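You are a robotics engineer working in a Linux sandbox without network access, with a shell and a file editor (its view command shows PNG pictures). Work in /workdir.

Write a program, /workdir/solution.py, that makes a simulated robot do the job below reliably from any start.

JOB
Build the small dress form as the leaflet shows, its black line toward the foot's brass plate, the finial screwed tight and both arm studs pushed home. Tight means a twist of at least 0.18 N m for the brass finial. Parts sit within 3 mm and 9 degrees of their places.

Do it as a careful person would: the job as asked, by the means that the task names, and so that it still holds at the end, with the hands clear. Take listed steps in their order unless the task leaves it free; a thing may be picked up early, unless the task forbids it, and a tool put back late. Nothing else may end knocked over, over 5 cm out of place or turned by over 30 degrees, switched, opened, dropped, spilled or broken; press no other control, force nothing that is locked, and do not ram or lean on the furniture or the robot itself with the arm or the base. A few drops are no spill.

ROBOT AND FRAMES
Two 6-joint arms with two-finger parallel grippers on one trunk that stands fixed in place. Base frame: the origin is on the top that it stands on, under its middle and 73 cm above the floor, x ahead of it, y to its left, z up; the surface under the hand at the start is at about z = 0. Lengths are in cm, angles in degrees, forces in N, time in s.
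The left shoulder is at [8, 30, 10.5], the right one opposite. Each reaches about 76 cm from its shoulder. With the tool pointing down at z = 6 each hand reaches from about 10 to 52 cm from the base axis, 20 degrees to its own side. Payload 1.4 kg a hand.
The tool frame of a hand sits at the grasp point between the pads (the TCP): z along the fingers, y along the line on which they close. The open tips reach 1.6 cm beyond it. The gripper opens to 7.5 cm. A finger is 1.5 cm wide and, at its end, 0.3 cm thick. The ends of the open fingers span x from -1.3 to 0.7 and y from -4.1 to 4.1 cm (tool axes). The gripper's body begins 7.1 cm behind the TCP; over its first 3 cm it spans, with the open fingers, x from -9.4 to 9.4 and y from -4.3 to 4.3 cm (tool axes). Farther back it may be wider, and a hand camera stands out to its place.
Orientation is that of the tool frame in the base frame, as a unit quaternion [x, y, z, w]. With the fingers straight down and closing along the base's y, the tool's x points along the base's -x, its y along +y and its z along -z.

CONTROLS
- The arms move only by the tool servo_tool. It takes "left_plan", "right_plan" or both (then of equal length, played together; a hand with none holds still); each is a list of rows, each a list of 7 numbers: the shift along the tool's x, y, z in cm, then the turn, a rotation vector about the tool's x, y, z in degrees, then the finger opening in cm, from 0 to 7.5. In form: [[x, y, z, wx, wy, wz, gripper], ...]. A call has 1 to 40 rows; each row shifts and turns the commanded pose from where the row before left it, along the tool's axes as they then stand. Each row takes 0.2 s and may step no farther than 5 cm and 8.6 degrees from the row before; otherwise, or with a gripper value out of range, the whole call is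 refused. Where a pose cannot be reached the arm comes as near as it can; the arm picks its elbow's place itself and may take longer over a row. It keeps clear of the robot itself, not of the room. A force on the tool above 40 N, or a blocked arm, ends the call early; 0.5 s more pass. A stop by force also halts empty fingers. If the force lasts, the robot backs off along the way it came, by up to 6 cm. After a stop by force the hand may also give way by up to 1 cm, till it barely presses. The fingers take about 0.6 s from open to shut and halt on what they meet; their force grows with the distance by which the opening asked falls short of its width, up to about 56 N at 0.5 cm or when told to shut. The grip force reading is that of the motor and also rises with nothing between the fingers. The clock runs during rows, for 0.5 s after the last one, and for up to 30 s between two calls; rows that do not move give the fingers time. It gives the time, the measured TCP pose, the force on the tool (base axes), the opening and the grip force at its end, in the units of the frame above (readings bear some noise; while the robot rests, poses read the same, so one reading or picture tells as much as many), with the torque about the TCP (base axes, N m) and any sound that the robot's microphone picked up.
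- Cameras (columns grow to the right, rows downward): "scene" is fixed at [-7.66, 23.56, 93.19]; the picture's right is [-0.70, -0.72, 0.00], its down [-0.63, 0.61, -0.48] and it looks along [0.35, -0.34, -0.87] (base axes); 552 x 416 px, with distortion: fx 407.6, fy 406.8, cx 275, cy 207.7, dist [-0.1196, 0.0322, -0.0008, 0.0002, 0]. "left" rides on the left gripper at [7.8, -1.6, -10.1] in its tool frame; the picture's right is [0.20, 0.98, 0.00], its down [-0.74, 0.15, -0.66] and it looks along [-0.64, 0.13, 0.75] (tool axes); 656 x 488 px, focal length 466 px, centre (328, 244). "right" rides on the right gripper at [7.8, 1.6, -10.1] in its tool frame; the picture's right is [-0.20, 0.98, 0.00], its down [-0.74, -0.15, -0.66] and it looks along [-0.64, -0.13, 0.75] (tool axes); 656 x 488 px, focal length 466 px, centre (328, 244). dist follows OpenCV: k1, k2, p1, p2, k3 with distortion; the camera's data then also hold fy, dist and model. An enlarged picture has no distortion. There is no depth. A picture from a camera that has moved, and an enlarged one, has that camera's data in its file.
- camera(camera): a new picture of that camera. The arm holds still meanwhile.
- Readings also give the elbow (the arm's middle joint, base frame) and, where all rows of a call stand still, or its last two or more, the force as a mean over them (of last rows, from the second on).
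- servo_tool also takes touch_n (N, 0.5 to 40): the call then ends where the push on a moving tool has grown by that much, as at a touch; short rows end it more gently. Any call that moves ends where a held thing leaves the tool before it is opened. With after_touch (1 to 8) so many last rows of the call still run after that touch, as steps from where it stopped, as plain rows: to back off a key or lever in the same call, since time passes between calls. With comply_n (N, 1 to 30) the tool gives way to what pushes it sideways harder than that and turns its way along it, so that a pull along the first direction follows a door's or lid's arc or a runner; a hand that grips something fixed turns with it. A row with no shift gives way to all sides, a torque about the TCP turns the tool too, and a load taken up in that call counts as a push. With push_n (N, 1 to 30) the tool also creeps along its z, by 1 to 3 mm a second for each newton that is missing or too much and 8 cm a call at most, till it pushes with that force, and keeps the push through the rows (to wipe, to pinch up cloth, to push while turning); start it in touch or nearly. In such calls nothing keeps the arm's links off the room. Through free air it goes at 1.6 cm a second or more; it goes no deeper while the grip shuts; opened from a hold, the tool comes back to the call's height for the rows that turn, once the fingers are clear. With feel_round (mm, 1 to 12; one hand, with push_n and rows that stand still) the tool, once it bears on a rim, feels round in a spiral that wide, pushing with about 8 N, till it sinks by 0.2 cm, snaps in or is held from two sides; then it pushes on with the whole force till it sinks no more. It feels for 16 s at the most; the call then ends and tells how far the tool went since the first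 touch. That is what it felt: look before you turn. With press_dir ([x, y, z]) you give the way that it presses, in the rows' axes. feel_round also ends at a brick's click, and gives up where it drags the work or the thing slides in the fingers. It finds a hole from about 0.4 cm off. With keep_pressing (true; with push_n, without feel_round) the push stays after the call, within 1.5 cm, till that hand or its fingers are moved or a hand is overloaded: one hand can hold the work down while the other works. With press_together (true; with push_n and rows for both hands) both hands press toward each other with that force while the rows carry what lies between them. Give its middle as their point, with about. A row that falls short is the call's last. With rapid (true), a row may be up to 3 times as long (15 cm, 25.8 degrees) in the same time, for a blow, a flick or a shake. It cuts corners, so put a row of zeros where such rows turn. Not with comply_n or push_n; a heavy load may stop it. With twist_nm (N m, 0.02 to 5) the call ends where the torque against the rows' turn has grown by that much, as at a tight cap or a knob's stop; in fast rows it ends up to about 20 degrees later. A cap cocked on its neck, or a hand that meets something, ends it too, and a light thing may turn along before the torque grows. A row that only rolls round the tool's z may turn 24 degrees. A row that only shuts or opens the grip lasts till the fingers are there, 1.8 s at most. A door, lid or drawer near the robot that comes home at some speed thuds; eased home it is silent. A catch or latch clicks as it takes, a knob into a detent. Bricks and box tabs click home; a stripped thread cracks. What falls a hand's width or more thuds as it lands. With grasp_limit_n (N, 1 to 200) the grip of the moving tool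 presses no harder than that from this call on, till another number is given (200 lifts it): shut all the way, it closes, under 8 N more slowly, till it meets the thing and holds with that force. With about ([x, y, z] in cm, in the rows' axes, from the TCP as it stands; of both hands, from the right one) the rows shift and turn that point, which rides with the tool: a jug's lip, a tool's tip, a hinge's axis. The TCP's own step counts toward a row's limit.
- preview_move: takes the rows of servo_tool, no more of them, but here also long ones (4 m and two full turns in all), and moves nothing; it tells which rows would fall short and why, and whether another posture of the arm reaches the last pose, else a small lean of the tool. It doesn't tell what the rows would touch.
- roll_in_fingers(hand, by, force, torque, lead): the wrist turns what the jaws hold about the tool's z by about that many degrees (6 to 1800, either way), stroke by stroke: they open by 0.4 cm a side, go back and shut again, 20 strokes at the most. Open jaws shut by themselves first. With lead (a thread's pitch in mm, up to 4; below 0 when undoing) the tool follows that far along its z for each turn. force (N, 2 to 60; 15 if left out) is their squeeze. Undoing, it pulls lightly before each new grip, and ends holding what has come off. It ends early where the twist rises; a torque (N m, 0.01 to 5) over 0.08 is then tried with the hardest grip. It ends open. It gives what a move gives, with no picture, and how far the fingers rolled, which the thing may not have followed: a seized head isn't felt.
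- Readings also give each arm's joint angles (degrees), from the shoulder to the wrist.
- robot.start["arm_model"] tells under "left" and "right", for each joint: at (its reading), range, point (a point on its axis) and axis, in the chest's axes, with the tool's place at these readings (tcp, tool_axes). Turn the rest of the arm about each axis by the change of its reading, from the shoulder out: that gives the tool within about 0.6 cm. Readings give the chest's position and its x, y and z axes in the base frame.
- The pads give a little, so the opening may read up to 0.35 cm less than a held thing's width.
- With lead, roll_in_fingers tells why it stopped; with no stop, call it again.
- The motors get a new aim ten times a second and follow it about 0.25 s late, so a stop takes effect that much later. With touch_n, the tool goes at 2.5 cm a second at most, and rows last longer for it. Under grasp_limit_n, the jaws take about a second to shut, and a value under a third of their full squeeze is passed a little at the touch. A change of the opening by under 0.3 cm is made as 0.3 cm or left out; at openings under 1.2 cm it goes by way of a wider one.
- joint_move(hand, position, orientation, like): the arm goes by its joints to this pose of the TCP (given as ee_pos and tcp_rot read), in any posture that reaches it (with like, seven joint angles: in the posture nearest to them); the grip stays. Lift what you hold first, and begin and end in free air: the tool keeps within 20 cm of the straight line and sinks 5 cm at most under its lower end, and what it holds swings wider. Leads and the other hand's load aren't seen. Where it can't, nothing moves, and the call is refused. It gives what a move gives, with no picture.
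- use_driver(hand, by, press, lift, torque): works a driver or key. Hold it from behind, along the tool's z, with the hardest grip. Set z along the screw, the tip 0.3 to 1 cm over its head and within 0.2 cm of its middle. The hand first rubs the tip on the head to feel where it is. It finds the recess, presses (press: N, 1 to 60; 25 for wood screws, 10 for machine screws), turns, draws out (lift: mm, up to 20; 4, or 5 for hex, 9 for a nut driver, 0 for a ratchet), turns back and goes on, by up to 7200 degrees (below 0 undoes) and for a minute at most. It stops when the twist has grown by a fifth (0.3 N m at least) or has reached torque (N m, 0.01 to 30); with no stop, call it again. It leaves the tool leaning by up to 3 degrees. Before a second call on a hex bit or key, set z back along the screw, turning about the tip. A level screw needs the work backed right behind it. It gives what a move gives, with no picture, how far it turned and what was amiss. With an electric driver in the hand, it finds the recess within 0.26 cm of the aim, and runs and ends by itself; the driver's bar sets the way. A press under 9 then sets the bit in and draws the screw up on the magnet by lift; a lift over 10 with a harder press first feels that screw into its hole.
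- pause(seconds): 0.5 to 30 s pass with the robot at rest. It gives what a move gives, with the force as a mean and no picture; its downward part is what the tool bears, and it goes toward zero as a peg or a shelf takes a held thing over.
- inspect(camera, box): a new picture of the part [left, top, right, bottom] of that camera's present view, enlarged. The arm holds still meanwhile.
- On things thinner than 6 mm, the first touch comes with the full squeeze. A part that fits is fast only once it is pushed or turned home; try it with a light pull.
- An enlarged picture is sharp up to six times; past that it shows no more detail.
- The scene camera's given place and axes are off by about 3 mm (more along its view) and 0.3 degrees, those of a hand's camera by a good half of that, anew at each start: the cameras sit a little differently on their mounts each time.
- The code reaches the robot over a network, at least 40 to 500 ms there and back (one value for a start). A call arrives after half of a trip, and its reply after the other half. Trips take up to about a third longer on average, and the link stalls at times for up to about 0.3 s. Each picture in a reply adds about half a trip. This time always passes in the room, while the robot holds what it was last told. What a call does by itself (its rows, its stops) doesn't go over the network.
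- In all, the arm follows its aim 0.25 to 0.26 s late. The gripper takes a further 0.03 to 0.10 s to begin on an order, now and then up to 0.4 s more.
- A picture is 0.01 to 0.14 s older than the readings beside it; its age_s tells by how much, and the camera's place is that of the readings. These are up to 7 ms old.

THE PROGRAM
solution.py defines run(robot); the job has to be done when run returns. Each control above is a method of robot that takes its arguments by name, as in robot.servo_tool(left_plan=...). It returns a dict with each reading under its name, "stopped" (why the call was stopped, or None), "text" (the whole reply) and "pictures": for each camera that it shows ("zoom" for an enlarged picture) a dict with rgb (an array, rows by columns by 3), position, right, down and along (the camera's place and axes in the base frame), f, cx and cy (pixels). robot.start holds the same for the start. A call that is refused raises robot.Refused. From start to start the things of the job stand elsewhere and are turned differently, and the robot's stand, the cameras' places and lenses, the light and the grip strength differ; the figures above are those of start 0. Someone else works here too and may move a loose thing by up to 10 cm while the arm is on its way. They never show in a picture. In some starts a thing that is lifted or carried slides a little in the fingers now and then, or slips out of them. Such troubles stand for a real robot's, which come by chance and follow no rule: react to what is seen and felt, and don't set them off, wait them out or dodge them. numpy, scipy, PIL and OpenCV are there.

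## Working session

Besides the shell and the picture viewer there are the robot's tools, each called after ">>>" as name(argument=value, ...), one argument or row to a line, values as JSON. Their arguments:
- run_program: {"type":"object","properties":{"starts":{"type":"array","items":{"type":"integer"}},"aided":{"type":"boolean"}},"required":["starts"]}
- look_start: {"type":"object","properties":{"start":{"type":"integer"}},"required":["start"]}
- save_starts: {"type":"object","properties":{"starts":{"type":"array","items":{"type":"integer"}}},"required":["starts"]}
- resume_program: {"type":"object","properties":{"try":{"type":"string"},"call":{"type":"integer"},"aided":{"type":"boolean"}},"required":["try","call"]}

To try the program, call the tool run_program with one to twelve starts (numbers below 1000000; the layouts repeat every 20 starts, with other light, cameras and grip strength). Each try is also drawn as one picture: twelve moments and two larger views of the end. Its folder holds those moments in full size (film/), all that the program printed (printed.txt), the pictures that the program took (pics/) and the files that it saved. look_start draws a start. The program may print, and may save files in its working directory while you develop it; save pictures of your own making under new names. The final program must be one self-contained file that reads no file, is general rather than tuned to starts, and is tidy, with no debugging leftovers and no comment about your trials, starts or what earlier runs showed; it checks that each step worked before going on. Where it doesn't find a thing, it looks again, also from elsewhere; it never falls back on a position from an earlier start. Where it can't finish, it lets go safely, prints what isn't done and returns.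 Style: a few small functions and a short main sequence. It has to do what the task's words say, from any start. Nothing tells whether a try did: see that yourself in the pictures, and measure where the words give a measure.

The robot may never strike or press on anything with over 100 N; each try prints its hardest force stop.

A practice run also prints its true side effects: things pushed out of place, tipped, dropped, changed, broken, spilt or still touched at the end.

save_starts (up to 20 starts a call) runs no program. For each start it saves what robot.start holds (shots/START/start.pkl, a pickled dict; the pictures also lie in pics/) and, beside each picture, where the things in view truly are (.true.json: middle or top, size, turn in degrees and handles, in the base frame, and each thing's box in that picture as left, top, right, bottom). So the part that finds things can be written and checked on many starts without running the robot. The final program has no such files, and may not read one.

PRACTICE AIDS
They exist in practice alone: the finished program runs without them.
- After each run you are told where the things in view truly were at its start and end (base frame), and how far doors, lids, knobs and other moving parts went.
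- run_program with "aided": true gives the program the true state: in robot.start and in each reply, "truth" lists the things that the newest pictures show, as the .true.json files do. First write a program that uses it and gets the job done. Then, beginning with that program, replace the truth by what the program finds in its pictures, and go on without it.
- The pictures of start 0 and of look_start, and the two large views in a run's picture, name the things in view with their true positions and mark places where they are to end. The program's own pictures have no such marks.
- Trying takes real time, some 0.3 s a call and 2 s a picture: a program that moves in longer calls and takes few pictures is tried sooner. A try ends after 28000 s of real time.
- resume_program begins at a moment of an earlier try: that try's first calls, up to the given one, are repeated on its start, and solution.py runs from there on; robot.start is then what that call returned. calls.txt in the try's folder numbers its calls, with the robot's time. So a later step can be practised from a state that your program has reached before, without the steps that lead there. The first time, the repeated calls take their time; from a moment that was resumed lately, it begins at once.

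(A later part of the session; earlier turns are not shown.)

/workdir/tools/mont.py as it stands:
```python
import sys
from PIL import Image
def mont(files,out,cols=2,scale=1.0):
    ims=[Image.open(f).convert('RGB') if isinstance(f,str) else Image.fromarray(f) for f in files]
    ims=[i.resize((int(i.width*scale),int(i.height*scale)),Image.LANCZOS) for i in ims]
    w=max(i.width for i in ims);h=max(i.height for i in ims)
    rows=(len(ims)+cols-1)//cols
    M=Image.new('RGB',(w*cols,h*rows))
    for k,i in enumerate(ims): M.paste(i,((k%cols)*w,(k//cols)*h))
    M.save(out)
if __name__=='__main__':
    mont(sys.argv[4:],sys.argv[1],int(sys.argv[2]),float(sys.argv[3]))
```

```bash
cd /workdir && cat src/job.py src/main.py
```

```text
# ---------------------------------------------------------------- fitting parts together

# The parts that sit so low that the hand has to swing back for its body to pass beside the column.
SWUNG = ("hem plate", "hip", "waist")
SWING = swing(-11)


def mate(arm, mouth, inward, side, lean=(10, 9), begin=(0.42, 0.4), play=0.0, eased=0.1):
    """Start a square peg in its slot: lean one corner in, slide it into the slot's corner and straighten.

    inward is 1 when the arm holds the peg and -1 when it holds the slot; play is how far the other part gives;
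    eased is the share of the push that stays on for each step of the slide. Returns whether the load has sunk in."""
    corner = inward * np.array(side)
    leaning = np.multiply(lean, [-side[1], side[0]])

    def leg(slide, share, height, down, across=(0, 0), twist=0.0, rows=3):
        tool = mouth @ pose([*(slide * corner), height], turn([*(share * leaning), twist])) @ inv(arm.hold)
        force = mouth[:3, :3] @ [*(1.3 * corner * across), -3 * down]
        return tool, np.r_[force, np.cross(tool[:3, :3] @ arm.hold[:3, 3], force) / 100], rows

    near, far = -np.array(begin), play + 0.3
    arm.settle(leg(near, 1, 2 - inward / 2, 0)[0], leg(near, 1, 1.15 - 0.55 * inward, 0)[0])
    for legs in ([leg(near, 1, 0, 0, rows=5), leg(near, 1, 0, 1, rows=2)],
                 [leg(near + step * (far - near), 1, -0.1, down, 0.7 * step, rows=2)
                  for step in (0.25, 0.5, 0.75, 1) for down in (eased, 1)],
                 [leg(far, 1, -0.2, 1, (1, 0), 3), leg(far, 1, -0.3, 1, (0, 1), -3), leg(far, 1, -0.3, 1, (0.4, 0.4))],
                 [leg(play, 0.4, -0.4, 1, (0.3, 0.3), 2), leg(play / 2, 0, -0.7, 1, twist=-2), leg(0, 0, -1.4, 1)]):
        arm.go(*legs)
        dev_log("  mate", (inv(mouth) @ arm.tool @ arm.hold)[:3, 3], rotvec(inv(mouth) @ arm.tool @ arm.hold), quiet=True)  #dev
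    return (inv(mouth) @ arm.tool @ arm.hold)[2, 3] < -0.7


def swing_back(arm, by):
    """Turn the hand round a load that is held fast elsewhere, which pivots in a light grip."""
    arm.jaws(0, 10)
    arm.go((arm.aim @ by, arm.force, 8))
    arm.hold = inv(by) @ arm.hold


def undo_swing(arm, hold):
    """Make good how far a load that stands on its end has swung between the pads from an earlier hold."""
    look_at_load(arm, arm.other.look())
    swung = rotvec(arm.hold @ inv(hold))[1]
    if abs(swung) > 7:
        dev_log("swing back", swung)  #dev
        swing_back(arm, swing(swung))
        arm.jaws(0)


def corners_in_reach(arm, mouth, grasp):
    """The corners toward which the arm can lean a part over a mouth, easiest first, with its poses and room to spare."""
    sides = np.array([(1, 1), (-1, -1), (1, -1), (-1, 1)])
    leaning = mouth @ pose([0, 0, 1], turn(11 * np.c_[-sides[:, 1], sides[:, 0], np.zeros(4)])) @ grasp
    q, reach = arm.joints(leaning)
    room = arm.room(q, 1.0, ("column", *company(arm.places, "foot")), low=True, alone=True)
    reach = np.where(room > 0.3, reach, reach.clip(max=0))
    order = np.argsort(-reach)[:max((reach > 6).sum(), 1)]
    return sides[order], [mouth @ up(2) @ grasp, *leaning[order]], reach.max()


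def join(arm, mouth, inward, *earlier, **how):
    """Line the load up with a thing's mouth and start it there, trying each corner in turn."""
    hover, hold, tried = mouth @ up(2 - inward / 2), arm.hold, []
    rest(arm.other)
    arm.travel(up(1.5) @ hover @ inv(hold))
    vantage([arm.other], *watching(arm, mouth, corners_in_reach(arm, mouth, inv(hold))[1]))
    dev_log("join", arm.hand, arm.held, quiet=True)  #dev
    for _ in range(10):
        arm.go((hover @ inv(arm.hold), 0, 5))
        found = line_up(arm, mouth, *earlier)
        tried.append(min(corners_in_reach(arm, mouth, inv(arm.hold))[0].tolist(), key=tried.count))
        started = sunk = mate(arm, found, inward, tried[-1], **how)
        if arm.held == "neck plate" or arm.held == "column" and sunk:
            found = line_up(arm, mouth, *earlier)
            x, y, depth = (found - arm.tool @ arm.hold)[:3, 3]
            started = depth > 0.27 and np.hypot(x, y) < 1.2
            dev_log("seen in", arm.held, x, y, depth, quiet=True)  #dev
        if arm.held == "column" and started == sunk:
            undo_swing(arm, hold)
        if started:
            dev_log("joined", arm.held, tried, quiet=True)  #dev
            return found
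    raise Trouble(f"the {arm.held} does not go on")


def lower(arm, seat, push=3.0):
    """Slide the load down to its seat, rocking it where it binds."""
    before = np.inf
    for _ in range(12):
        height = (arm.tool @ arm.hold - seat)[2, 3]
        dev_log("  lower", (inv(seat) @ arm.tool @ arm.hold)[:3, 3], rotvec(inv(seat) @ arm.tool @ arm.hold), quiet=True)  #dev
        if height < 0.7 and before <= 4:
            return
        goal, rock = max(height - 4, 0), 2.5 * (height > before - 0.5)
        ways = [(rock, 0, 0), (0, rock, rock), (-rock, 0, 0), (0, -rock, -rock)] * bool(rock) + [(0, 0, 0)]
        force = (0, 0, -push if goal == 0 else -1)
        arm.go(*[(seat @ pose([0, 0, goal], turn(way)) @ inv(arm.hold), force, 3 if rock else 8) for way in ways])
        before = height
    raise Trouble(f"the {arm.held} does not slide down to its seat")


def build_grips(cell, name, foot, thorough=True):
    """The grips with which an arm can put a part on the form; thorough also asks how well the other arm could watch."""
    if name == "column":
        slants = [(tilt, -0.45, height) for tilt, height in ((58, 4.6), (58, 7), (66, 6.5), (66, 9), (76, 9), (76, 12))]
        stages, opening = [1.4, 3.4, 9], 4.5
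    else:
        slants = [(55, 0, 3.3) if name == "stem" else (45, 0.15 if "plate" in name else 0.3, None)]
        stages, opening = [SEATS[name], (SEATS[name] + 26) / 2, 26, 29.5], opening_for(name)
    grips, mouth = [], foot @ up(3.38 if name == "column" else 25.4)
    for arm in cell.arms:
        for rank, (tilt, behind, height) in enumerate(slants):
            grasps = np.array([grasp_of(name, heading, tilt, 0, behind, height) for heading in headings_of(name)])
            tools = foot @ up(np.array(stages)) @ grasps[:, None]
            if name in SWUNG:
                tools[:, :2] = tools[:, :2] @ SWING
            tools = np.concatenate([tools, backed(tools[:, :1], 4)], 1)
            costs = strain(arm, tools, opening, (name, *company(cell.places, "foot")))
            if name in ROUND:
                costs[costs.argsort()[1:]] = np.inf
            for grasp, cost in zip(grasps[costs < np.inf], costs[costs < np.inf]):
                _, leaning, spare = corners_in_reach(arm, mouth, grasp)
                watched = outlook(arm.other, *watching(arm, mouth, leaning))[0] if thorough else 0
                cost += max(1 - spare / 20, 0) + np.clip(watched - 4, 0, 6) / 2
                grips.append(Grip(arm, grasp, opening, 2 * cost + rank / 2))
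    return grips


def fetch(cell, name, grips=None):
    """Take a part with a grip for building, after handing it over the table to where that is possible."""
    for arm in cell.arms:
        if arm.held == name:
            return arm
    turns, grips = symmetries(name), grips or build_grips(cell, name, cell.places["foot"])
    if not grips:
        raise OutOfReach(f"no arm can put the {name} on the form")

    def costs(spots):
        places = (spots[:, None] @ turns).reshape(-1, 4, 4)
        return np.array([grip_cost(grip, name, places).reshape(len(spots), -1) for grip in grips])

    if "holder" in company(cell.places, name):
        present(cell, name, table_grips(cell, name) if name in STUDS else grips)
    for _ in range(2):
        sure = name not in LINED or find_line(cell, name)
        bring(cell, name, lambda spots: costs(spots).min((0, 2)))
        if sure:
            break
    else:
        raise Trouble(f"cannot make out the black line of the {name}")
    here = costs(cell.places[name][None])[:, 0]
    grip, by = np.unravel_index(here.argmin(), here.shape)
    cell.places[name] = cell.places[name] @ turns[by]
    take(grips[grip], name)
    checkpoint(cell, "took " + name)  #dev
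    return grips[grip].arm


def seat_load(arm, seat, opening):
    """Lower the load to its seat and let go; take hold again if the camera shows it hanging above."""
    name, place = arm.held, arm.places["foot"] @ up(SEATS[arm.held])
    for _ in range(3):
        lower(arm, seat)
        let_go(arm, opening, place)
        arm.go((backed(arm.aim, 4), 0, 5))
        view = arm.look()
        found = fit([view], MESHES[name], [seat], 1.5, (0.25, 0.25, 0.6, 1.5, 1.5, 3), (name,))
        dev_fit(view, name, found)  #dev
        dev_log("seated", NF[0], name, found.score, (found.pose - seat)[:3, 3], quiet=True)  #dev
        if found.score < 0.45 or (found.pose - seat)[2, 3] < 0.8:
            return
        arm.go((backed(arm.aim, -4), 0, 5))
        arm.places[name] = found.pose
        shut_on(arm, name)
    raise Trouble(f"the {name} does not stay on its seat")


def look_ahead(arm, mouth):
    """Yields a view of a mouth from a little way back, as it is out of the picture from right above."""
    tool = mouth @ inv(arm.hold)
    across = tool[:3, 1]
    tools = np.array([nudge(tool, mouth[:3, 3], np.r_[np.cross([0, 0, back], across), 13 * across]) for back in (8, 10, 6)])
    rest(arm.other)
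    for tool in tools[arm.fits(tools)][:1]:
        arm.travel(tool)
        yield arm.look()


def set_column(cell):
    if "column" in company(cell.places, "foot"):
        return
    arm, mouth = fetch(cell, "column"), cell.places["foot"] @ up(3.38)
    mouth = join(arm, mouth, 1, *look_ahead(arm, mouth))
    seat_load(arm, pose(mouth[:3, 3], rot(2, heading_of(mouth))) @ up(SEATS["column"] - 3.38), 4.5)


def thread(cell, name):
    if name in company(cell.places, "foot"):
        return
    arm, foot = fetch(cell, name), cell.places["foot"]
    begin = (0.35, 0.3) if name in ROUND else (0.3, 0.12)
    mouth = join(arm, foot @ up(25.4), -1, lean=(9, 7), begin=begin, play=1.2, eased=1)
    seat = pose([*foot[:2, 3], mouth[2, 3] - 25.4 + SEATS[name]], foot[:3, :3])
    rest(arm.other)
    if name in SWUNG:
        lower(arm, up(21 - SEATS[name]) @ seat, 0)
        swing_back(arm, SWING)
    seat_load(arm, seat, opening_for(name))


# ---------------------------------------------------------------- the building site

@contextmanager
def supposing(cell, foot, without=()):
    """For planning: the form stands finished on this foot, and only the given loose parts are gone from the table."""
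    real = dict(cell.places)
    cell.places.update({"foot": foot, **{name: foot @ up(SEATS[name]) for name in ("column", *without)}})
    try:
        yield
    finally:
        cell.places.clear()
        cell.places.update(real)


def site_costs(cell, foot):
    """How awkward the steps of the job would be, one after the other, with the foot at this place."""
    racked = cell.places["column"] @ symmetries("column")
    with supposing(cell, foot, LOOSE):
        holes = stud_holes(cell).values()
        yield sum(best_presser(arm, hole).cost for arm, hole in zip(cell.arms, holes))
        for name in ("shoulder", "hem plate", "stem", "finial"):
            yield min((grip.cost for grip in build_grips(cell, name, foot, False)), default=np.inf)
        yield min((grip_cost(grip, "column", racked).min() for grip in build_grips(cell, "column", foot, False)),
                  default=np.inf)
        yield sum(min(grip.cost for grip in starting_grips(cell, hole)) for hole in holes)
        yield sum(taking_cost(cell, name) - 1 for name in STUDS)
        yield 40 / max(len(orbit_of(arm, cell.places["finial"])) + 0.1 for arm in cell.arms)
        yield 3 * min(grip.cost for grip in build_grips(cell, "shoulder", foot))
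    ends = apply(foot, [(0, 0, 1), (0, 0, 27)])
    hidden = near_sight_lines(cell.scene.eye, ends, MAST[:, :3], MAST[:, 3] + 2).any(0) | ~cell.scene.frames(ends, 20)
    yield 3 * hidden.any()


def in_the_way(cell, name, site, spots):
    """For each spot of a loose part, infinite if it is on the site or could not be taken beside the form."""
    near = np.linalg.norm((spots - site)[:, :2, 3], axis=1) - BLOCKS[name][0][2] - 6.8
    with supposing(cell, site, [other for other in LOOSE if SEATS[other] < SEATS[name]]):
        costs = taking_costs(cell, name, spots)
    return np.where((near > 1.2) & (costs < 4), 0, np.inf)


def choose_site(cell):
    """The place for the foot at which both arms get at the form best, with few parts to be cleared away."""
    foot, options = cell.places["foot"], []
    moving = np.array([taking_cost(cell, name) for name in LOOSE]).clip(max=8)
    grid = np.mgrid[18:43:2, -14:15:2, 60:121:6].reshape(3, -1).T
    for x, y, heading in grid[np.abs((grid - (26, 0, 90)) / (1, 1, 4)).sum(1).argsort()]:
        site = upright((x, y, 0), heading + 180 * (abs(wrap(heading - heading_of(foot))) > 90))
        if free_space(cell.places, site[:3, 3], ("foot", *LOOSE)) > 8.2:
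            crowd = np.array([free_space({name: cell.places[name]}, site[:3, 3]) for name in LOOSE])
            total = 0.5 * moving[crowd < 9].sum() + 0.2 * (crowd < 12).sum()
            for cost in site_costs(cell, site):
                total += cost
                if total > min((option[0] for option in options), default=1e3):
                    break
            else:
                options.append((total, site))
    if not options:
        raise OutOfReach("there is no place where the arms can build the form")
    dev_log("site", options[-1][0], options[-1][1][:2, 3], heading_of(options[-1][1]), quiet=True)  #dev
    return options[-1][1]


def astray(place, most_shift, most_angle, spots):
    shift, angle = gap(place, spots)
    return np.where((shift < most_shift) & (angle < most_angle), 0, np.inf)


def place_foot(cell):
    site = choose_site(cell)
    for name in LOOSE:
        place = cell.places[name]
        if in_the_way(cell, name, site, place[None])[0] and (gap(site, place)[0] < 20 or taking_cost(cell, name) < np.inf):
            bring(cell, name, lambda spots: in_the_way(cell, name, site, spots) + (16 - gap(site, spots)[0]).clip(0) / 6)
    bring(cell, "foot", partial(astray, site, 1.2, 4), [site])


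def return_holder(cell):
    targets = cell.holder_place @ upright(RANDOM.uniform(-1.2, 1.2, (30, 3)), RANDOM.uniform(-7, 7, 30))
    bring(cell, "holder", partial(astray, cell.holder_place, 3.2, 18), targets)


# ---------------------------------------------------------------- the finished form

MOST_LEAN = 1.8


def lean_in(view, places, doubt):
    """How far a view shows the finial beside the foot's axis, if it shows both; doubt is that of its camera's pose."""
    view, foot, top = copy(view), places["foot"], places["neck plate"]
    base = fit([view], MESHES["foot"], nearby(view, foot), 2.5, (1, 1, doubt, 0.5 + doubt, 0.5 + doubt, 3), ("foot", "column"))
    view.camera = (foot @ inv(base.pose) if doubt > 0.1 else pose((foot - base.pose)[:3, 3])) @ view.camera
    mesh = joined({name: inv(top) @ at for name, at in crown(places).items()})
    found = fit([view], mesh, [top], 2.5, (1, 1, doubt, 0.5, 0.5, 3), (*crown(places), "column"))
    lean = (found.pose - top)[:3, 3] * [1, 1, 0]
    dev_fit(view, "neck plate", found, mesh, (*crown(places), "column"))  #dev
    dev_log("lean", NF[0], base.score, base.seen, found.score, found.seen, lean, rotvec(inv(foot) @ base.pose), quiet=True)  #dev
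    if min(base.score, found.score) > 0.3 and min(base.seen, found.seen) > 0.35 and np.linalg.norm(lean) < MOST_LEAN + doubt:
        return lean


def lean_from_above(cell):
    points = apply(cell.places["foot"], [(0, 0, 27), (5, 0, 1), (-5, 0, 1), (0, 5, 1), (0, -5, 1)])
    if unit(cell.scene.eye - points[0])[2] > 0.35:
        for arm in cell.arms:
            stand_aside(arm, cell.scene.eye, points)
        return lean_in(cell.overview(points[:3]), cell.places, 0.02)


def lean_from_sides(cell):
    """The lean by views of the hands' cameras from different sides, each trusted across its line of sight."""
    ends, ways, leans = apply(cell.places["foot"], [(0, 0, 28), (0, 0, -3)]), np.zeros((0, 3)), []
    for _ in range(5):
        arm = vantage(cell.arms, "foot", ends, lambda sights: 5 * np.square(np.cross(sights, [0, 0, 1]) @ ways.T).sum(1))
        view = arm and arm.look()
        lean = lean_in(view, cell.places, 1.0) if arm else None
        if lean is not None:
            ways = np.vstack([ways, unit(np.cross(ends[0] - view.eye, [0, 0, 1]))])
            leans.append(lean @ ways[-1])
            dev_log("across", ways[-1], leans[-1], quiet=True)  #dev
        if np.linalg.matrix_rank(ways.T @ ways, 0.45) == 2:
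            break
    return np.linalg.pinv(ways, 0.3) @ leans if leans else None


def straighten(cell):
    """The column has play in the foot and can stay leaning; stand it upright by the finial."""
    for attempt in range(5):
        lean, finial = lean_from_above(cell), cell.places["finial"]
        lean = lean_from_sides(cell) if lean is None else lean
        if lean is None:
            return print("Cannot see whether the form stands quite upright.")
        if np.linalg.norm(lean) < 0.32 + 0.05 * attempt:
            return
        arm, grasps = go_to_finial(cell)
        axis, grasp = sweep_back(arm, finial, grasps), grasps[len(grasps) // 2]
        arm.go(*[(axis @ grasp, 0, 1) for grasp in grasps[:len(grasps) // 2]])
        arm.settle(up(0.5) @ axis @ grasp, axis @ grasp, 0.2)
        arm.jaws(0, 15)
        goal = pose(-lean) @ arm.tool
        for _ in range(2):
            arm.go((goal, 0, 6))
            arm.trim()
        arm.jaws(3.2)
        arm.jaws(5.5)
        arm.go((backed(arm.aim, 4), 0, 4))
    raise Trouble("the form does not stay upright")


# ---------------------------------------------------------------- the whole job

def keep_track(cell):
    """Notice the loose things at whose places the scene camera shows bare table."""
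    view = View(cell.robot.camera(camera="scene")["pictures"]["scene"], cell.blocked)
    for name in ("holder", *LOOSE):
        if name in cell.places and cell.places[name][2, 3] < 0.6:
            _, y, a, b, _, _, top = BLOCKS[name][0]
            inside, around = (apply(cell.places[name], ring(z, share * a, share * b, 2) + [0, y, 0])
                              for z, share in ((top, 0.7), (0, 2.2)))
            inside, around = inside[view.shows(inside, (name,))], around[view.shows(around)]
            if min(len(inside), len(around)) > 12:
                tints = [np.median(tint(sample(view.rgb, view.project(points))), 0) for points in (inside, around)]
                if np.linalg.norm((tints[0] - tints[1]) / TINT_SPREAD) < 0.5:
                    dev_log("gone", name, tints[0] - tints[1])  #dev
                    find_again(cell, name)


def put_aside(cell, arm):
    """Set the load down at the easiest free spot, the right way up if that can be done; the column is laid flat."""
    name, grip = arm.held, Grip(arm, inv(arm.hold), opening_for(arm.held), 0)
    for pitch in (90,) if name == "column" else (*PITCHES[name], 35, 125):
        spots = free_spots(cell, name, pitch, 1000)
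        costs = putting_cost(grip, name, spots) + gap(arm.tool, spots)[0] / 50
        if costs.min(initial=np.inf) < np.inf:
            if pitch:
                cell.fallen.add(name)
            return set_down(grip, spots[costs.argmin()])
    raise OutOfReach(f"no place to put the {name} down")


def come_clear(arm):
    """After a mishap, draw the hand back from whatever it stands at; a threaded load goes up off the column."""
    arm.anchor()
    if arm.held in SEATS:
        x, y, z = (inv(arm.places["foot"]) @ arm.tool @ arm.hold)[:3, 3]
        top = 4 if np.hypot(x, y) > 3 or arm.held == "column" else 27.5
        arm.go((up(max(top + 1 - z, 0)) @ arm.aim, 0, int(2 * (top - z))))
    elif arm.room(arm.q[None])[0] < 1:
        if not arm.held and arm.width > 0.5:
            arm.jaws(arm.width + 1.5)
        ways = np.array([backed(arm.aim, 4), up(4) @ arm.aim, up(2) @ backed(arm.aim, 3)])
        q, reach = arm.joints(ways)
        with suppress(OutOfReach):
            arm.go((ways[np.argmax(arm.room(q) + reach.clip(max=0))], 0, 6))


def note_drop(cell, arm):
    """Take note of a load that has left the fingers; returns it in a list if it has to be looked for."""
    name, load, foot = arm.held, arm.tool @ arm.hold, cell.places.get("foot")
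    arm.held, arm.weight = None, 0.0
    if name in SEATS and name != "finial":
        x, y, z = (inv(foot) @ load)[:3, 3]
        if np.hypot(x, y) < 1.5 and z < (2.8 if name == "column" else 24.8):
            cell.places[name] = foot @ up(SEATS[name])
            return []
    put(cell.places, arm.load, settled(name, load))
    cell.fallen.add(name)
    return [name]


def recover(cell, trouble):
    """Free the hands and find what has been lost, so that the step can begin anew."""
    lost = [trouble.name] if isinstance(trouble, Lost) else []
    for arm in cell.arms:
        if arm.held:
            arm.jaws(0)
        if arm.held and arm.width < 0.5:
            lost = [name for name in lost if name != arm.held] + note_drop(cell, arm)
        come_clear(arm)
    for arm in cell.arms:
        if arm.held and arm.held != "column":
            lost = [name for name in lost if name != arm.held]
            check_hold(arm)
            put_aside(cell, arm)
    for name in dict.fromkeys(lost):
        if name in cell.places:
            find_again(cell, name)


def persist(cell, step, *names):
    """Carry out a step. After a mishap put things in order and begin it again; for lack of room, with smaller margins."""
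    trouble, leeway, patience = None, 0.0, 8
    while patience > 0:
        cell.left.leeway = cell.right.leeway = leeway
        try:
            if trouble:
                recover(cell, trouble)
            keep_track(cell)
            for name in sorted(cell.fallen):
                stand_up(cell, name)
            return step(cell, *names)
        except Exception as error:
            trouble, leeway = error, min(leeway + 0.25 * isinstance(error, OutOfReach), 1)
            patience -= 3 if isinstance(error, Missing) else 1
            dev_trouble(cell, trouble)  #dev
    raise Trouble(str(trouble))


def withdraw(cell):
    """Put down whatever the hands hold and fold the arms back."""
    with suppress(Trouble):
        for arm in cell.arms:
            come_clear(arm)
            if arm.held:
                put_aside(cell, arm)
    for arm in cell.arms:
        with suppress(Trouble):
            rest(arm)


STEPS = {
    "find the parts": (survey,),
    "place the foot": (place_foot,),
    "set the column": (set_column,),
    **{f"thread the {name}": (thread, name) for name in list(SEATS)[1:-1]},
    "start the finial": (start_finial,),
    "tighten the finial": (tighten_finial,),
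    **{f"push {name} home": (fit_stud, name) for name in STUDS},
    "leave the holder at its place": (return_holder,),
    "stand the form upright": (straighten,),
}


def run(robot):
    cell, todo = Cell(robot), dict(STEPS)
    cell = start(robot); todo = {k: v for k, v in todo.items() if k not in cell.__dict__.setdefault("done", [])}  #dev
    try:
        for title, step in list(todo.items()):
            persist(cell, *step)
            del todo[title]
            cell.done.append(title); checkpoint(cell, "%02d" % len(cell.done))  #dev
        print("The dress form is built.")
    except Trouble as trouble:
        print(f"Stopped: {trouble}. Not done: {', '.join(todo)}.")
    withdraw(cell)
    dev_end(cell)  #dev
```

```bash
cd /workdir && cat tools/b.sh tools/cal.py; grep -n "column" src/shapes.py; ls runs/062_start190 | head -80; tail -40 runs/062_start190/log.txt
```

```text
#!/bin/bash
# usage: b.sh xN [checkpoint.pkl ...]
cd /workdir; f=""; for m in kin shapes see arm world find calib survey hand plan job stud main; do [ -f src/$m.py ] && f="$f src/$m.py"; done
cat $f src/dv.py src/$1.py > solution.py; shift
if [ -n "$1" ]; then echo "STATE='$(for c in "$@"; do base64 -w0 $c; echo -n ' '; done)'" >> solution.py
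for c in "$@"; do python3 -c "import pickle;print('$c call',pickle.load(open('$c','rb'))['calls'])"; done; fi
python3 -c "import ast;ast.parse(open('solution.py').read())"
exec(open('/workdir/tools/off.py').read())
def dev_log(*a,**k): pass
def pic(f):
    j=json.load(open(f[:-4]+'.json'));j['rgb']=np.array(Image.open(f).convert('RGB'));return j
def calviews(s,h,run='045'):
    d=f'/workdir/runs/{run}_start{s}'
    if os.path.exists(d+'/ck_01.pkl'):
        st=pickle.load(open(d+'/ck_01.pkl','rb'));P=st['cell']['places'];last=st['calls']
    else:
        L=layout(s%20);P={'leaflet':L['leaflet']};best={};last=10**6
        for l in open(d+'/log.txt'):
            if l.startswith('mount'): break
            m=re.match(r'seen (.*) (0\.\d+) \[(.*)\]',l)
            if m and float(m[2])>best.get(m[1],0): best[m[1]]=float(m[2]);P[m[1]]=upright([*map(float,m[3].split())],heading_of(L[m[1]]))
        P.update({n:P['holder']@a for n,a in RACKED.items()})
    G=pickle.load(open('/workdir/runs/045_start47/ck_01.pkl','rb'))['arms'][h=='right']['given_mount']
    rep={}
    for k in('left','right'):
        T=forward(k,np.array([25 if k=='left' else -25,-50,120,10,0,0.]));rep.update({k+'_ee_pos':T[:3,3],k+'_tcp_rot':Rotation.from_matrix(T[:3,:3]).as_quat(),k+'_grip_width':7.5})
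    F=[f for f in sorted(glob.glob(f'{d}/pics/*_{h}.png'),key=lambda f:int(os.path.basename(f).split('_')[0])) if 0<int(os.path.basename(f).split('_')[0])<last]
    ds=[pic(f) for f in F[:15]];v=View(ds[0]);v.reply=rep;c=offcell(v);a=getattr(c,h);c.places.update(P);V=[];a.mount=a.given_mount=G
    for p in ds:
        T=View(p).camera@inv(G);a.reply=dict(rep,**{h+'_ee_pos':T[:3,3],h+'_tcp_rot':Rotation.from_matrix(T[:3,:3]).as_quat()})
        c.robot.camera=lambda camera:dict(pictures={h:p});V.append(a.look())
    V=[v for v in V if v.camera[2,2]<-.25]
    calibrate_mount(a,V[:2])
    return c,a,V
def ckviews(s,ck,lo,hi,run='045',width=4.5):
    """hand views of a run between two call numbers, with the state of a checkpoint"""
    d=f'/workdir/runs/{run}_start{s}';st=pickle.load(open(f'{d}/ck_{ck}.pkl','rb'));rep={}
    for k in('left','right'):
        T=forward(k,np.array([100 if k=='left' else -100,-50,120,10,0,0.]));rep.update({k+'_ee_pos':T[:3,3],k+'_tcp_rot':Rotation.from_matrix(T[:3,:3]).as_quat(),k+'_grip_width':width})
    lo=st['calls'] if lo is None else lo
    for f in sorted(glob.glob(f'{d}/pics/*t.png'),key=lambda f:int(os.path.basename(f).split('_')[0])):
        n,h=os.path.basename(f)[:-4].split('_')
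        if lo<=int(n)<=hi:
            p=pic(f);v=View(p);v.reply=rep;c=offcell(v);c.places.update(st['cell']['places'])
            for a,dd in zip(c.arms,st['arms']): a.__dict__.update(dd);a.held=None
            a=getattr(c,h);T=v.camera@inv(a.given_mount);a.reply=dict(rep,**{h+'_ee_pos':T[:3,3],h+'_tcp_rot':Rotation.from_matrix(T[:3,:3]).as_quat()})
            c.robot.camera=lambda camera:dict(pictures={h:p});yield int(n),c,a,a.look()
def heldviews(s,name,run='047'):
    """own-camera views from the moment a part was taken"""
    ck='took_'+name.replace(' ','_');p=f'/workdir/runs/{run}_start{s}/ck_{ck}.pkl'
    if not os.path.exists(p): return
    st=pickle.load(open(p,'rb'));h='left' if st['arms'][0]['held'] else 'right';on=False
    for n,c,a,v in ckviews(s,ck,None,10**6,run,st['reply'][h+'_grip_width']):
        if a.hand!=h: continue
        on=on or np.linalg.norm(a.read[:3,3]-st['reply'][h+'_ee_pos'])<.3
        if on: a.held=name;yield n,c,a,v
def pairs(s,name,run='047'):
    """(cell, worker, own view, observer view) for each line-up after a part was taken"""
    last=None
    for n,c,a,v in heldviews(s,name,run):
        o=a.other;f=f'/workdir/runs/{run}_start{s}/pics/{n+1:03}_{o.hand}.png'
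        if os.path.exists(f):
            p=pic(f);T=View(p).camera@inv(o.given_mount);h=o.hand
            o.reply=a.reply=dict(a.reply,**{h+'_ee_pos':T[:3,3],h+'_tcp_rot':Rotation.from_matrix(T[:3,:3]).as_quat(),h+'_grip_width':7.5})
            own=a.look();c.robot.camera=lambda camera:dict(pictures={h:p});yield c,a,own,o.look()
93:RACKED = {"column": pose([0, 3, 0.85]), "stud 1": sideways(0, 0.45, -3.8, 4.05, 3),
95:SEATS = {"column": 1.4, "stem": 3.8, "hem plate": 7.6, "hip": 8.4, "waist": 12.0, "rib": 15.2, "bust": 17.2,
102:    "column": [box(0, 0, 0.7, 0.5, 0, 2), turned([(2, 1.4), (2.4, 1.4)]), box(0, 0, 0.7, 0.5, 2.4, 24),
calls.txt
f001.jpg
f002.jpg
f003.jpg
f004.jpg
f005.jpg
f006.jpg
f007.jpg
f008.jpg
f009.jpg
f010.jpg
f011.jpg
f012.jpg
f013.jpg
f014.jpg
f015.jpg
f016.jpg
f017.jpg
f018.jpg
f019.jpg
f020.jpg
f021.jpg
f022.jpg
f023.jpg
f024.jpg
f025.jpg
f026.jpg
f027.jpg
f028.jpg
f029.jpg
f030.jpg
f031.jpg
f032.jpg
f033.jpg
f034.jpg
f035.jpg
f036.jpg
f037.jpg
f038.jpg
f039.jpg
f040.jpg
f041.jpg
f042.jpg
film
film.png
log.txt
pics
printed.txt
solution.py
t1left.pkl
t1left.png
t1right.pkl
t1right.png
t1scene.pkl
t1scene.png
t2left.pkl
t2left.png
t2right.pkl
t2right.png
t2scene.pkl
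t2scene.png
t3left.pkl
t3left.png
t3right.pkl
t3right.png
t3scene.pkl
t3scene.png
t4left.pkl
t4left.png
t4right.pkl
t4right.png
t4scene.pkl
t4scene.png
t5left.pkl
t5left.png
t5right.pkl
t5right.png
t5scene.pkl
t5scene.png
t6left.pkl
  mate [ 2.56 -2.29  1.3 ] [2.84 4.78 1.82]
  mate [ 2.43 -1.84  1.57] [-9.47 -3.94  3.09]
swung column -3 True 0.27 [0.27]
swing back 20.84
swung column -15 True 0.22 [0.16]
  tri 35 column 0.12 0.20 [-0.96 -0.11  1.06 -0.02 -0.04 -0.18]
TROUBLE 1 458 703.60 the column is not where it was < set_column join line_up both_views triangulate
vantage left foot 3.83 [ 24.16  -0.73 142.31  53.16  67.32 -43.46]
join right column
  tri 36 column 0.25 0.27 [-1.95  0.03  0.42 -0.84  0.95  0.14]
TROUBLE 2 481 739.80 the column is not where it was < set_column join line_up both_views triangulate
vantage left foot 3.71 [ 15.47  13.07 120.01  70.86  57.42 -40.56]
join right column
swung column -6 True 0.17 [0.16]
  tri 37 column 0.24 0.19 [-1.29 -1.13  0.35 -0.57  0.92 -0.09]
TROUBLE 3 504 770.60 the column is not where it was < set_column join line_up both_views triangulate
vantage left foot 3.62 [-84.99 -38.94 123.01  75.67 -35.73 -87.27]
join right column
swung column -3 True 0.16 [0.15]
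  tri 38 column 0.19 0.26 [-1.36 -0.92  0.77 -0.43  0.79  0.14]
TROUBLE 4 527 805.50 the column is not where it was < set_column join line_up both_views triangulate
vantage left foot 3.69 [ 18.     4.85 133.8   55.93  62.49 -49.13]
join right column
swung column -6 True 0.17 [0.16]
  tri 39 column 0.17 0.25 [-1.36 -0.88  0.86 -0.35  0.69  0.03]
TROUBLE 5 550 837.80 the column is not where it was < set_column join line_up both_views triangulate
vantage left foot 3.72 [ 25.78  14.51 124.26  77.91  61.03 -86.02]
join right column
  tri 40 column 0.20 0.27 [-1.44 -0.88  0.98 -0.44  0.93  0.36]
TROUBLE 6 573 871.50 the column is not where it was < set_column join line_up both_views triangulate
vantage left foot 3.71 [-79.99 -42.15 120.22  77.84 -29.91 -76.19]
join right column
swung column -3 True 0.18 [0.17]
  tri 41 column 0.20 0.26 [-1.36 -0.95  0.79 -0.5   0.92  0.18]
TROUBLE 7 596 906.40 the column is not where it was < set_column join line_up both_views triangulate
vantage left foot 3.86 [ 26.04   5.31 135.24  65.66  64.55 -75.03]
join right column
swung column -6 True 0.16 [0.14]
  tri 42 column 0.20 0.23 [-1.27 -1.06  0.43 -0.37  0.5   0.07]
TROUBLE 8 619 939.40 the column is not where it was < set_column join line_up both_views triangulate
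```

```bash
cd /workdir && head -70 runs/062_start190/log.txt | cut -c1-170; ls runs/062_start190/pics | grep png | head -50; cat src/x26.py; sed -n 85,125p src/shapes.py
```

```text
vantage left foot 3.79 [ 18.55  18.14 121.6   73.16  61.23 -43.74]
  tri 1 column 0.75 0.24 [-0.01  0.11 -0.05  0.14  0.45  0.26]
  tri 2 column 0.54 0.25 [ 0.37 -0.48 -0.33 -0.88  1.1  -0.86]
  tri 3 column 0.55 0.25 [ 0.01 -0.31 -0.3  -1.24  1.29 -0.73]
  tri 4 foot 0.00 0.00 [0. 0. 0. 0. 0. 0.]
  tri 5 foot 0.58 0.94 [-0.43  0.11  0.19 -0.23  1.65  0.11]
  tri 6 foot 0.69 0.32 [-0.14  0.47  0.58  0.23  0.32 -0.36]
VAR [1, 1]
   settle 1.71 3.06
   settle 0.11 0.38
  mate [-0.51 -0.37  0.01] [-10.03   9.03  -0.37]
  mate [ 0.11  0.06 -0.47] [-9.88  9.24 -0.41]
  mate [ 0.12  0.01 -0.48] [-10.02   9.36  -1.33]
  mate [-0.09 -0.04 -1.88] [-0.34  0.93 -0.55]
RES [1, 1] True -0.14
  tri 7 column 0.70 0.25 [ 0.11 -0.05 -0.02  0.13 -0.14 -0.38]
  tri 8 column 0.54 0.33 [-0.04 -0.14 -0.18 -0.44  1.3  -0.62]
  tri 9 column 0.54 0.33 [-0.   -0.12 -0.16 -0.43  1.31 -0.57]
  tri 10 foot 0.00 0.00 [0. 0. 0. 0. 0. 0.]
  tri 11 foot 0.60 0.87 [-0.08 -0.25  0.15 -0.12  1.61  0.37]
  tri 12 foot 0.69 0.32 [-0.14  0.47  0.58  0.23  0.32 -0.36]
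VAR [-1, 1]
   settle 0.26 0.56
   settle 0.22 0.24
   settle 0.05 0.39
  mate [ 0.24 -0.44 -0.07] [-9.99 -8.52 -0.13]
  mate [ 0.04 -0.45 -0.08] [-11.42  -9.39   0.5 ]
  mate [-0.02 -0.2  -0.15] [-11.74  -9.47   0.54]
  mate [ 0.26 -0.09 -0.19] [-0.7  -1.3  -0.23]
RES [-1, 1] False -0.16
  tri 13 column 0.76 0.22 [-0.03 -0.01 -0.14  0.29  0.34 -0.36]
  tri 14 column 0.49 0.33 [ 0.23 -0.22 -0.17 -0.53  1.14 -0.68]
  tri 15 column 0.49 0.33 [ 0.   -0.14 -0.16 -0.61  1.14 -0.68]
  tri 16 foot 0.00 0.00 [0. 0. 0. 0. 0. 0.]
  tri 17 foot 0.59 0.92 [-0.34 -0.17  0.15 -0.08  1.54  0.45]
  tri 18 foot 0.69 0.32 [-0.14  0.47  0.58  0.23  0.32 -0.36]
VAR [-1, -1]
   settle 0.57 1.75
   settle 0.54 0.89
   settle 0.36 0.62
   settle 0.11 0.56
  mate [ 0.35  0.3  -0.05] [ 9.6  -8.6   0.08]
  mate [-0.79 -0.77  0.01] [ 8.15 -7.33  0.03]
  mate [-0.74 -0.73  0.02] [ 8.   -7.89  0.03]
  mate [-0.53 -0.65 -0.14] [-1.76  0.47 -0.88]
RES [-1, -1] False -0.33
  tri 19 column 0.77 0.22 [-0.07  0.08  0.01  0.18  0.04  0.21]
  tri 20 column 0.50 0.31 [ 0.27 -0.36 -0.31 -0.83  1.24 -1.08]
  tri 21 column 0.51 0.31 [ 0.01 -0.25 -0.27 -1.08  1.19 -1.16]
  tri 22 foot 0.00 0.00 [0. 0. 0. 0. 0. 0.]
  tri 23 foot 0.58 0.91 [-0.35 -0.07  0.19 -0.18  1.66  0.42]
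  tri 24 foot 0.69 0.32 [-0.14  0.47  0.58  0.23  0.32 -0.36]
VAR [1, 1]
   settle 1.16 2.62
   settle 0.24 0.51
   settle 0.21 0.14
   settle 0.09 0.23
  mate [-0.42 -0.32 -0.02] [-9.57  9.12 -0.24]
  mate [ 0.16  0.13 -0.5 ] [-9.68  9.17 -0.43]
  mate [ 0.18  0.1  -0.54] [-9.81  8.95 -1.36]
  mate [ 0.01  0.04 -1.72] [-0.19  0.43 -0.34]
RES [1, 1] True -0.39
vantage left foot 3.61 [ 20.26  12.12 120.07  76.45  57.15 -85.56]
join right column
  tri 25 column 0.58 0.18 [ 0.4  -0.72 -0.34 -0.12  0.52 -3.54]
  tri 26 column 0.32 0.32 [-0.5  -0.55  0.47 -0.28 -0.81  0.96]
  tri 27 column 0.33 0.33 [ 0.07  0.2   0.22 -0.31 -0.77  1.12]
  tri 28 foot 0.00 0.00 [0. 0. 0. 0. 0. 0.]
  tri 29 foot 0.71 0.27 [-0.4   0.42  0.54  0.18  0.33  0.4 ]
   settle 3.97 4.83
320_scene.png
325_right.png
333_left.png
334_right.png
349_left.png
350_right.png
354_left.png
355_right.png
373_left.png
374_right.png
377_left.png
378_right.png
398_left.png
399_right.png
402_left.png
403_right.png
423_left.png
424_right.png
427_scene.png
432_right.png
439_left.png
440_right.png
460_left.png
461_right.png
464_left.png
465_right.png
485_left.png
486_right.png
495_left.png
496_right.png
497_scene.png
498_left.png
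499_right.png
506_scene.png
511_right.png
518_left.png
519_right.png
520_scene.png
521_left.png
522_right.png
529_scene.png
534_right.png
541_left.png
542_right.png
543_scene.png
544_left.png
545_right.png
552_scene.png
557_right.png
564_left.png
def run(robot):
    cell=start(robot)
    arm, mouth = fetch(cell, "column"), cell.places["foot"] @ up(3.38)
    earlier=list(look_ahead(arm, mouth));first=arm.hold
    hover=mouth@up(1.5)
    rest(arm.other)
    arm.travel(up(1.5) @ hover @ inv(arm.hold))
    vantage([arm.other], *watching(arm, mouth, corners_in_reach(arm, mouth, inv(arm.hold))[1]))
    for k in range(4):
        arm.go((hover @ inv(arm.hold), 0, 5))
        found = line_up(arm, mouth, *earlier)
        sides=corners_in_reach(arm, mouth, inv(arm.hold))[0].tolist()
        side=sides[k%len(sides)]
        dev_log('VAR',side,quiet=True)
        z=mate(arm, found, 1, side)
        undo_swing(arm,first)
        dev_log('RES',side,z,rotvec(arm.hold@inv(first))[1])
    arm.go((hover @ inv(arm.hold), 0, 5))
    persist(cell,set_column);persist(cell,thread,'stem');persist(cell,thread,'hem plate');withdraw(cell)


def sideways(heading, out, y, z, droop=0):
    return pose([0, y, 0], rot(2, heading)) @ pose([out, 0, z], rot(1, 90 + droop))


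# Where things sit: the stud holes in the shoulder, the parts in the holder and the parts on the foot.
STUD_HOLES = [sideways(heading, 4, 0, 1.28) for heading in (0, 180)]
RACKED = {"column": pose([0, 3, 0.85]), "stud 1": sideways(0, 0.45, -3.8, 4.05, 3),
          "stud 2": sideways(180, 0.45, -3.8, 4.05, 3)}
SEATS = {"column": 1.4, "stem": 3.8, "hem plate": 7.6, "hip": 8.4, "waist": 12.0, "rib": 15.2, "bust": 17.2,
         "shoulder": 19.8, "neck": 23.2, "neck plate": 24.9, "finial": 25.7}
HOLE = turned([(0, 0.4), (0.01, 0.4)])
SHAPES = {
    "foot": [turned([(0, 6.75), (1.1, 6.75), (1.4, 5.9)]), box(0, 0, 1.7, 1.5, 1.4, 3.35, SLOT),
             box(0, -4.0, 2.2, 1.0, 1.4, 1.44)],
    "holder": [box(0, 0, 5.02, 6, 0, 0.74), box(0, 3, 1.7, 1.5, 0.8, 2.8, SLOT), box(0, -3.8, 2, 1, 0.8, 5)],
    "column": [box(0, 0, 0.7, 0.5, 0, 2), turned([(2, 1.4), (2.4, 1.4)]), box(0, 0, 0.7, 0.5, 2.4, 24),
               turned([(24, 0.3), (25.1, 0.3), (25.3, 0.17)])],
    "stem": [turned([(0, 1.65), (0.58, 1.65), (0.83, 1.4), (1.5, 1.67), (1.9, 1.67), (3, 1.34), (3.27, 1.65),
                     (3.8, 1.65)], BORE)],
    "hem plate": [solid([ring(z, 4.34, 2.86, OVAL) for z in (0, 0.8)], SLOT)],
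    "hip": [section(0, 3.6)],
    "waist": [section(3.6, 6.8)],
    "rib": [section(6.8, 8.8)],
    "bust": [section(8.8, 11.4, 4)],
    "shoulder": [section(11.4, 14.8, 4), *(apply(hole, HOLE) for hole in STUD_HOLES)],
    "hole": [HOLE],
    "neck": [turned([(0, 1.45), (1.7, 1.36)], BORE)],
    "neck plate": [turned([(0, 1.73), (0.8, 1.73)], BORE)],
    "finial": [turned([(0, 1.23), (0.28, 1.23), (0.66, 0.82), (0.69, 0.8), (0.71, 0.8), (0.74, 0.82), (1.27, 1.3),
                       (1.33, 1.32), (2.05, 1.32), (2.11, 1.3), (2.3, 1.13), (2.7, 0.34)])],
    "stud": [turned([(1.6, 1.04), (2.4, 1.03), (2.62, 0.98), (2.75, 0.85), (2.8, 0.65)]),
             turned([(0, 0.26), (0.15, 0.35), (1.6, 0.35)])],
}
SHAPES["leaflet"] = [box(0, 15.25, 21, 15.25, -0.3, 0) @ rot(0, 60).T + [0, -9.6, 0.15]]
SHAPES["stud 1"] = SHAPES["stud 2"] = SHAPES["stud"]
MESHES = {name: Mesh(solids) for name, solids in SHAPES.items()}


def finger_solids(opening):
```

```bash
cd /workdir && cat src/see.py
```

```text
# ---------------------------------------------------------------- seeing

FAINT = 0.015
Fit = namedtuple("Fit", "pose score seen")


class View:
    """A picture, its camera's pose and what stands in its way."""

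    def __init__(self, picture, blocked=None):
        axes = Rotation.from_matrix(np.c_[picture["right"], picture["down"], picture["along"]]).as_matrix()
        self.camera = pose(picture["position"], axes)
        self.rgb, self.blocked = picture["rgb"], blocked
        self.f, self.centre = picture["f"], np.array([picture["cx"], picture["cy"]]) - 0.5
        self.bend = picture.get("dist", (0, 0))

    @property
    def eye(self):
        return self.camera[:3, 3]

    def project(self, points):
        local = (points - self.eye) @ self.camera[:3, :3]
        flat = local[..., :2] / np.maximum(local[..., 2:], 0.1)
        square = np.minimum((flat**2).sum(-1, keepdims=True), 1.5)
        return self.centre + self.f * flat * (1 + self.bend[0] * square + self.bend[1] * square**2)

    def on_level(self, pixels, z):
        rays = np.c_[(pixels - self.centre) / self.f, np.ones(len(pixels))] @ self.camera[:3, :3].T
        return self.eye + rays * (z - self.eye[2]) / np.minimum(rays[:, 2:], -1e-3)

    def scale(self, point):
        """Pixels per cm at a point."""
        return self.f / max((point - self.eye) @ self.camera[:3, 2], 1)

    def frames(self, points, margin=3):
        pixels = self.project(points)
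        return ((pixels > margin) & (pixels < np.array(self.rgb.shape[1::-1]) - 1 - margin)).all(-1)

    def shows(self, points, skip=()):
        seen = self.frames(points)
        if seen.any():
            seen[seen] = sample(self.rgb, self.project(points[seen])).any(1)
        if self.blocked and seen.any():
            seen[seen] = ~self.blocked(self.eye, points[seen], skip)
        return seen


def sample(image, pixels):
    pixels = np.asarray(pixels, "f4")
    found = cv2.remap(image, pixels.reshape(len(pixels), -1, 2), None, cv2.INTER_LINEAR, borderMode=cv2.BORDER_CONSTANT)
    return found.reshape(pixels.shape[:-1] + image.shape[2:])


class Edges:
    """Colour gradients of a view round some points, at about a given number of pixels per cm."""

    def __init__(self, view, points, reach, detail):
        native = view.scale(points.mean(0))
        pixels, size = view.project(points), np.array(view.rgb.shape[1::-1])
        self.corner = np.clip(pixels.min(0) - reach * native, 0, size - 40).astype(int)
        far = np.clip(pixels.max(0) + reach * native, self.corner + 40, size).astype(int)
        self.view, self.zoom, self.scale = view, min(detail / native, 1.0), min(detail, native)
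        patch = view.rgb[self.corner[1]:far[1], self.corner[0]:far[0]].astype("f4")
        patch = cv2.GaussianBlur(cv2.resize(patch, None, fx=self.zoom, fy=self.zoom, interpolation=cv2.INTER_AREA), (0, 0), 1)
        level = cv2.GaussianBlur(patch.mean(2), (0, 0), 4)[..., None] + 30
        patch = patch @ np.array([[0.33, 1, -0.7], [0.33, 0, 1.4], [0.33, -1, -0.7]], "f4")
        self.dx, self.dy = (cv2.Sobel(patch, -1, k, 1 - k) / 8 / level for k in (1, 0))

    def project(self, points):
        return (self.view.project(points) - self.corner + 0.5) * self.zoom - 0.5

    def normals(self, points, along):
        step = self.project(points + 0.01 * along) - self.project(points)
        return step[:, ::-1] * [1, -1] / (np.linalg.norm(step, axis=1, keepdims=True) + 1e-12)

    @staticmethod
    def across(dx, dy, nx, ny):
        """The part of the gradient that runs clearly along a normal."""
        return np.maximum(np.linalg.norm(dx * nx + dy * ny, axis=-1) - np.linalg.norm(dx * ny - dy * nx, axis=-1), 0)

    @cached_property
    def by_direction(self):
        maps = [self.across(self.dx, self.dy, np.cos(a), np.sin(a)).astype("f4") for a in np.arange(12) * np.pi / 12]
        maps = [m / (m + FAINT) for m in maps]
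        return np.array([m - 0.7 * cv2.blur(m, (11, 11)) for m in maps])

    def slide(self, points, along, reach):
        """The shift in the picture that lays an outline best on the edges, with its score."""
        r = int(reach * self.scale) + 1
        maps = np.pad(self.by_direction, ((0, 0), (r, r), (r, r)))
        normals = self.normals(points, along)
        directions = np.round(np.arctan2(normals[:, 1], normals[:, 0]) * 12 / np.pi).astype(int) % 12
        pixels = np.clip(self.project(points).round(), 0, np.array(self.dx.shape[1::-1]) - 1).astype(int)
        score = sum(maps[k, y:y + 2 * r + 1, x:x + 2 * r + 1] for k, (x, y) in zip(directions, pixels)) / len(points)
        shifts = np.mgrid[-r:r + 1, -r:r + 1][::-1].reshape(2, -1).T
        score = score.ravel() * (1 - 0.1 * (shifts**2).sum(1) / r**2)
        return score.max(), shifts[score.argmax()]

    def nearest(self, pixels, normals, width):
        """For each outline point, how far along its normal the likeliest edge lies (cm) and how clear that is."""
        steps = np.arange(-int(4 * width * self.scale) - 4, int(4 * width * self.scale) + 5) / 2
        at = pixels[:, None] + steps[:, None] * normals[:, None]
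        slope = self.across(sample(self.dx, at), sample(self.dy, at), *normals.T[..., None, None])
        before, here, after = slope[:, :-2], slope[:, 1:-1], slope[:, 2:]
        offset = (steps[1:-1] + 0.25 * (after - before) / np.maximum(2 * here - before - after, 1e-9)) / self.scale
        clear = here / (here + FAINT) * (here > np.maximum(before, after)) * np.exp(-0.5 * (offset / width)**2)
        best = np.arange(len(pixels)), clear.argmax(1)
        return offset[best].clip(-1, 1), clear[best]


def nudge(place, pivot, step):
    """A pose shifted by step[:3] and turned by step[3:] about a point."""
    return pose(pivot + step[:3], turn(step[3:])) @ pose(-pivot) @ place


def visible_outline(view, mesh, place, skip, density=1.0):
    points, along = mesh.outline(apply(inv(place), view.eye)[0], int(density * mesh.count))
    points, along = apply(place, points), along @ place[:3, :3].T
    seen = view.shows(points, skip)
    return points[seen], along[seen], seen.sum() / max(len(seen), 1)


def search(view, mesh, guesses, reach, spread, skip=(), pivot=None, detail=12):
    """Slide each guessed pose over the picture; returns (score, pose) for each, best first."""
    outlines = [(guess, *visible_outline(view, mesh, guess, skip, 0.6)[:2]) for guess in guesses]
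    outlines = [outline for outline in outlines if len(outline[1]) >= 15]
    if not outlines:
        return []
    edges, found = Edges(view, np.vstack([outline[1] for outline in outlines]), reach + 0.5, detail), []
    for guess, points, along in outlines:
        score, shift = edges.slide(points, along, reach)
        middle = points.mean(0)
        about = middle if pivot is None else pivot
        moved = [apply(nudge(np.eye(4), about, step), middle)[0] for step in 0.01 * np.diag(spread)]
        moves = (edges.project(np.array(moved)) - edges.project(middle)).T / 0.01
        found.append((score, nudge(guess, about, np.linalg.pinv(moves) @ shift * spread)))
    return sorted(found, key=lambda item: -item[0])


def refine(views, mesh, guess, spread, skip=()):
    """Pull a pose onto the pictures' edges; spread is how far off it may be (cm and degrees, base axes)."""
    spread, state, pivot, place = np.array(spread, float), np.zeros(6), None, guess
    for detail, widths in ((12, (0.25, 0.2, 0.15, 0.1)), (30, (0.1, 0.07, 0.05)), (45, (0.04, 0.04, 0.04))):
        sights = []
        for view in views:
            points, along, seen = visible_outline(view, mesh, place, skip)
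            if len(points) >= 15:
                edges = Edges(view, points, 1, detail)
                sights.append((edges, apply(inv(place), points), edges.normals(points, along), seen))
                pivot = points.mean(0) if pivot is None else pivot
        if not sights:
            return Fit(guess, 0.0, 0.0)
        for width in widths:
            places = np.array([nudge(guess, pivot, s * spread) for s in state + 0.01 * np.eye(7, 6, -1)])
            stiffness, pull, scores = np.eye(6), -state, []
            for edges, local, normals, _ in sights:
                pixels = edges.project(apply(places, local))
                moves = ((pixels[1:] - pixels[0]) * normals).sum(-1).T / 0.01 / edges.scale
                offset, clear = edges.nearest(pixels[0], normals, max(width, 0.7 / edges.scale))
                weighed = moves.T * clear**2 * 60 / len(clear) / width**2
                stiffness, pull = stiffness + weighed @ moves, pull + weighed @ offset
                scores.append(clear)
            state = state + np.linalg.solve(stiffness, pull)
        place = nudge(guess, pivot, state * spread)
    return Fit(place, np.concatenate(scores).mean(), max(sight[3] for sight in sights))


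def fit(views, mesh, guesses, reach, spread, skip=(), **how):
    starts = search(views[0], mesh, guesses, reach, spread, skip, **how)
    fits = [refine(views, mesh, start, spread, skip) for score, start in starts[:3] if score > 0.75 * starts[0][0]]
    return max(fits, key=lambda found: found.score, default=Fit(guesses[0], 0.0, 0.0))
```

```bash
cd /workdir && python3 tools/mont.py v/a.png 3 0.7 runs/062_start190/f019.jpg runs/062_start190/f020.jpg runs/062_start190/pics/423_left.png runs/062_start190/f025.jpg runs/062_start190/f026.jpg runs/062_start190/pics/439_left.png && sed -n 415,445p runs/062_start190/calls.txt | cut -c1-200
```

```text
415 642.9 s preview_move
416 645.0 s servo_tool
417 645.1 s preview_move
418 649.0 s servo_tool
419 649.1 s preview_move
420 651.6 s servo_tool
421 651.8 s preview_move
422 654.2 s servo_tool
423 654.4 s camera
424 654.6 s camera
425 659.5 s preview_move
426 661.1 s servo_tool
427 661.3 s camera
428 661.5 s camera
429 666.9 s preview_move
430 668.2 s servo_tool
431 668.3 s preview_move
432 670.6 s servo_tool
433 670.8 s preview_move
434 673.0 s servo_tool
435 673.2 s preview_move
436 675.5 s servo_tool
437 675.6 s preview_move
438 677.9 s servo_tool
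439 678.1 s preview_move
440 680.1 s servo_tool
441 680.3 s preview_move
442 684.2 s servo_tool
443 684.4 s preview_move
444 686.9 s servo_tool
445 687.1 s preview_move
```

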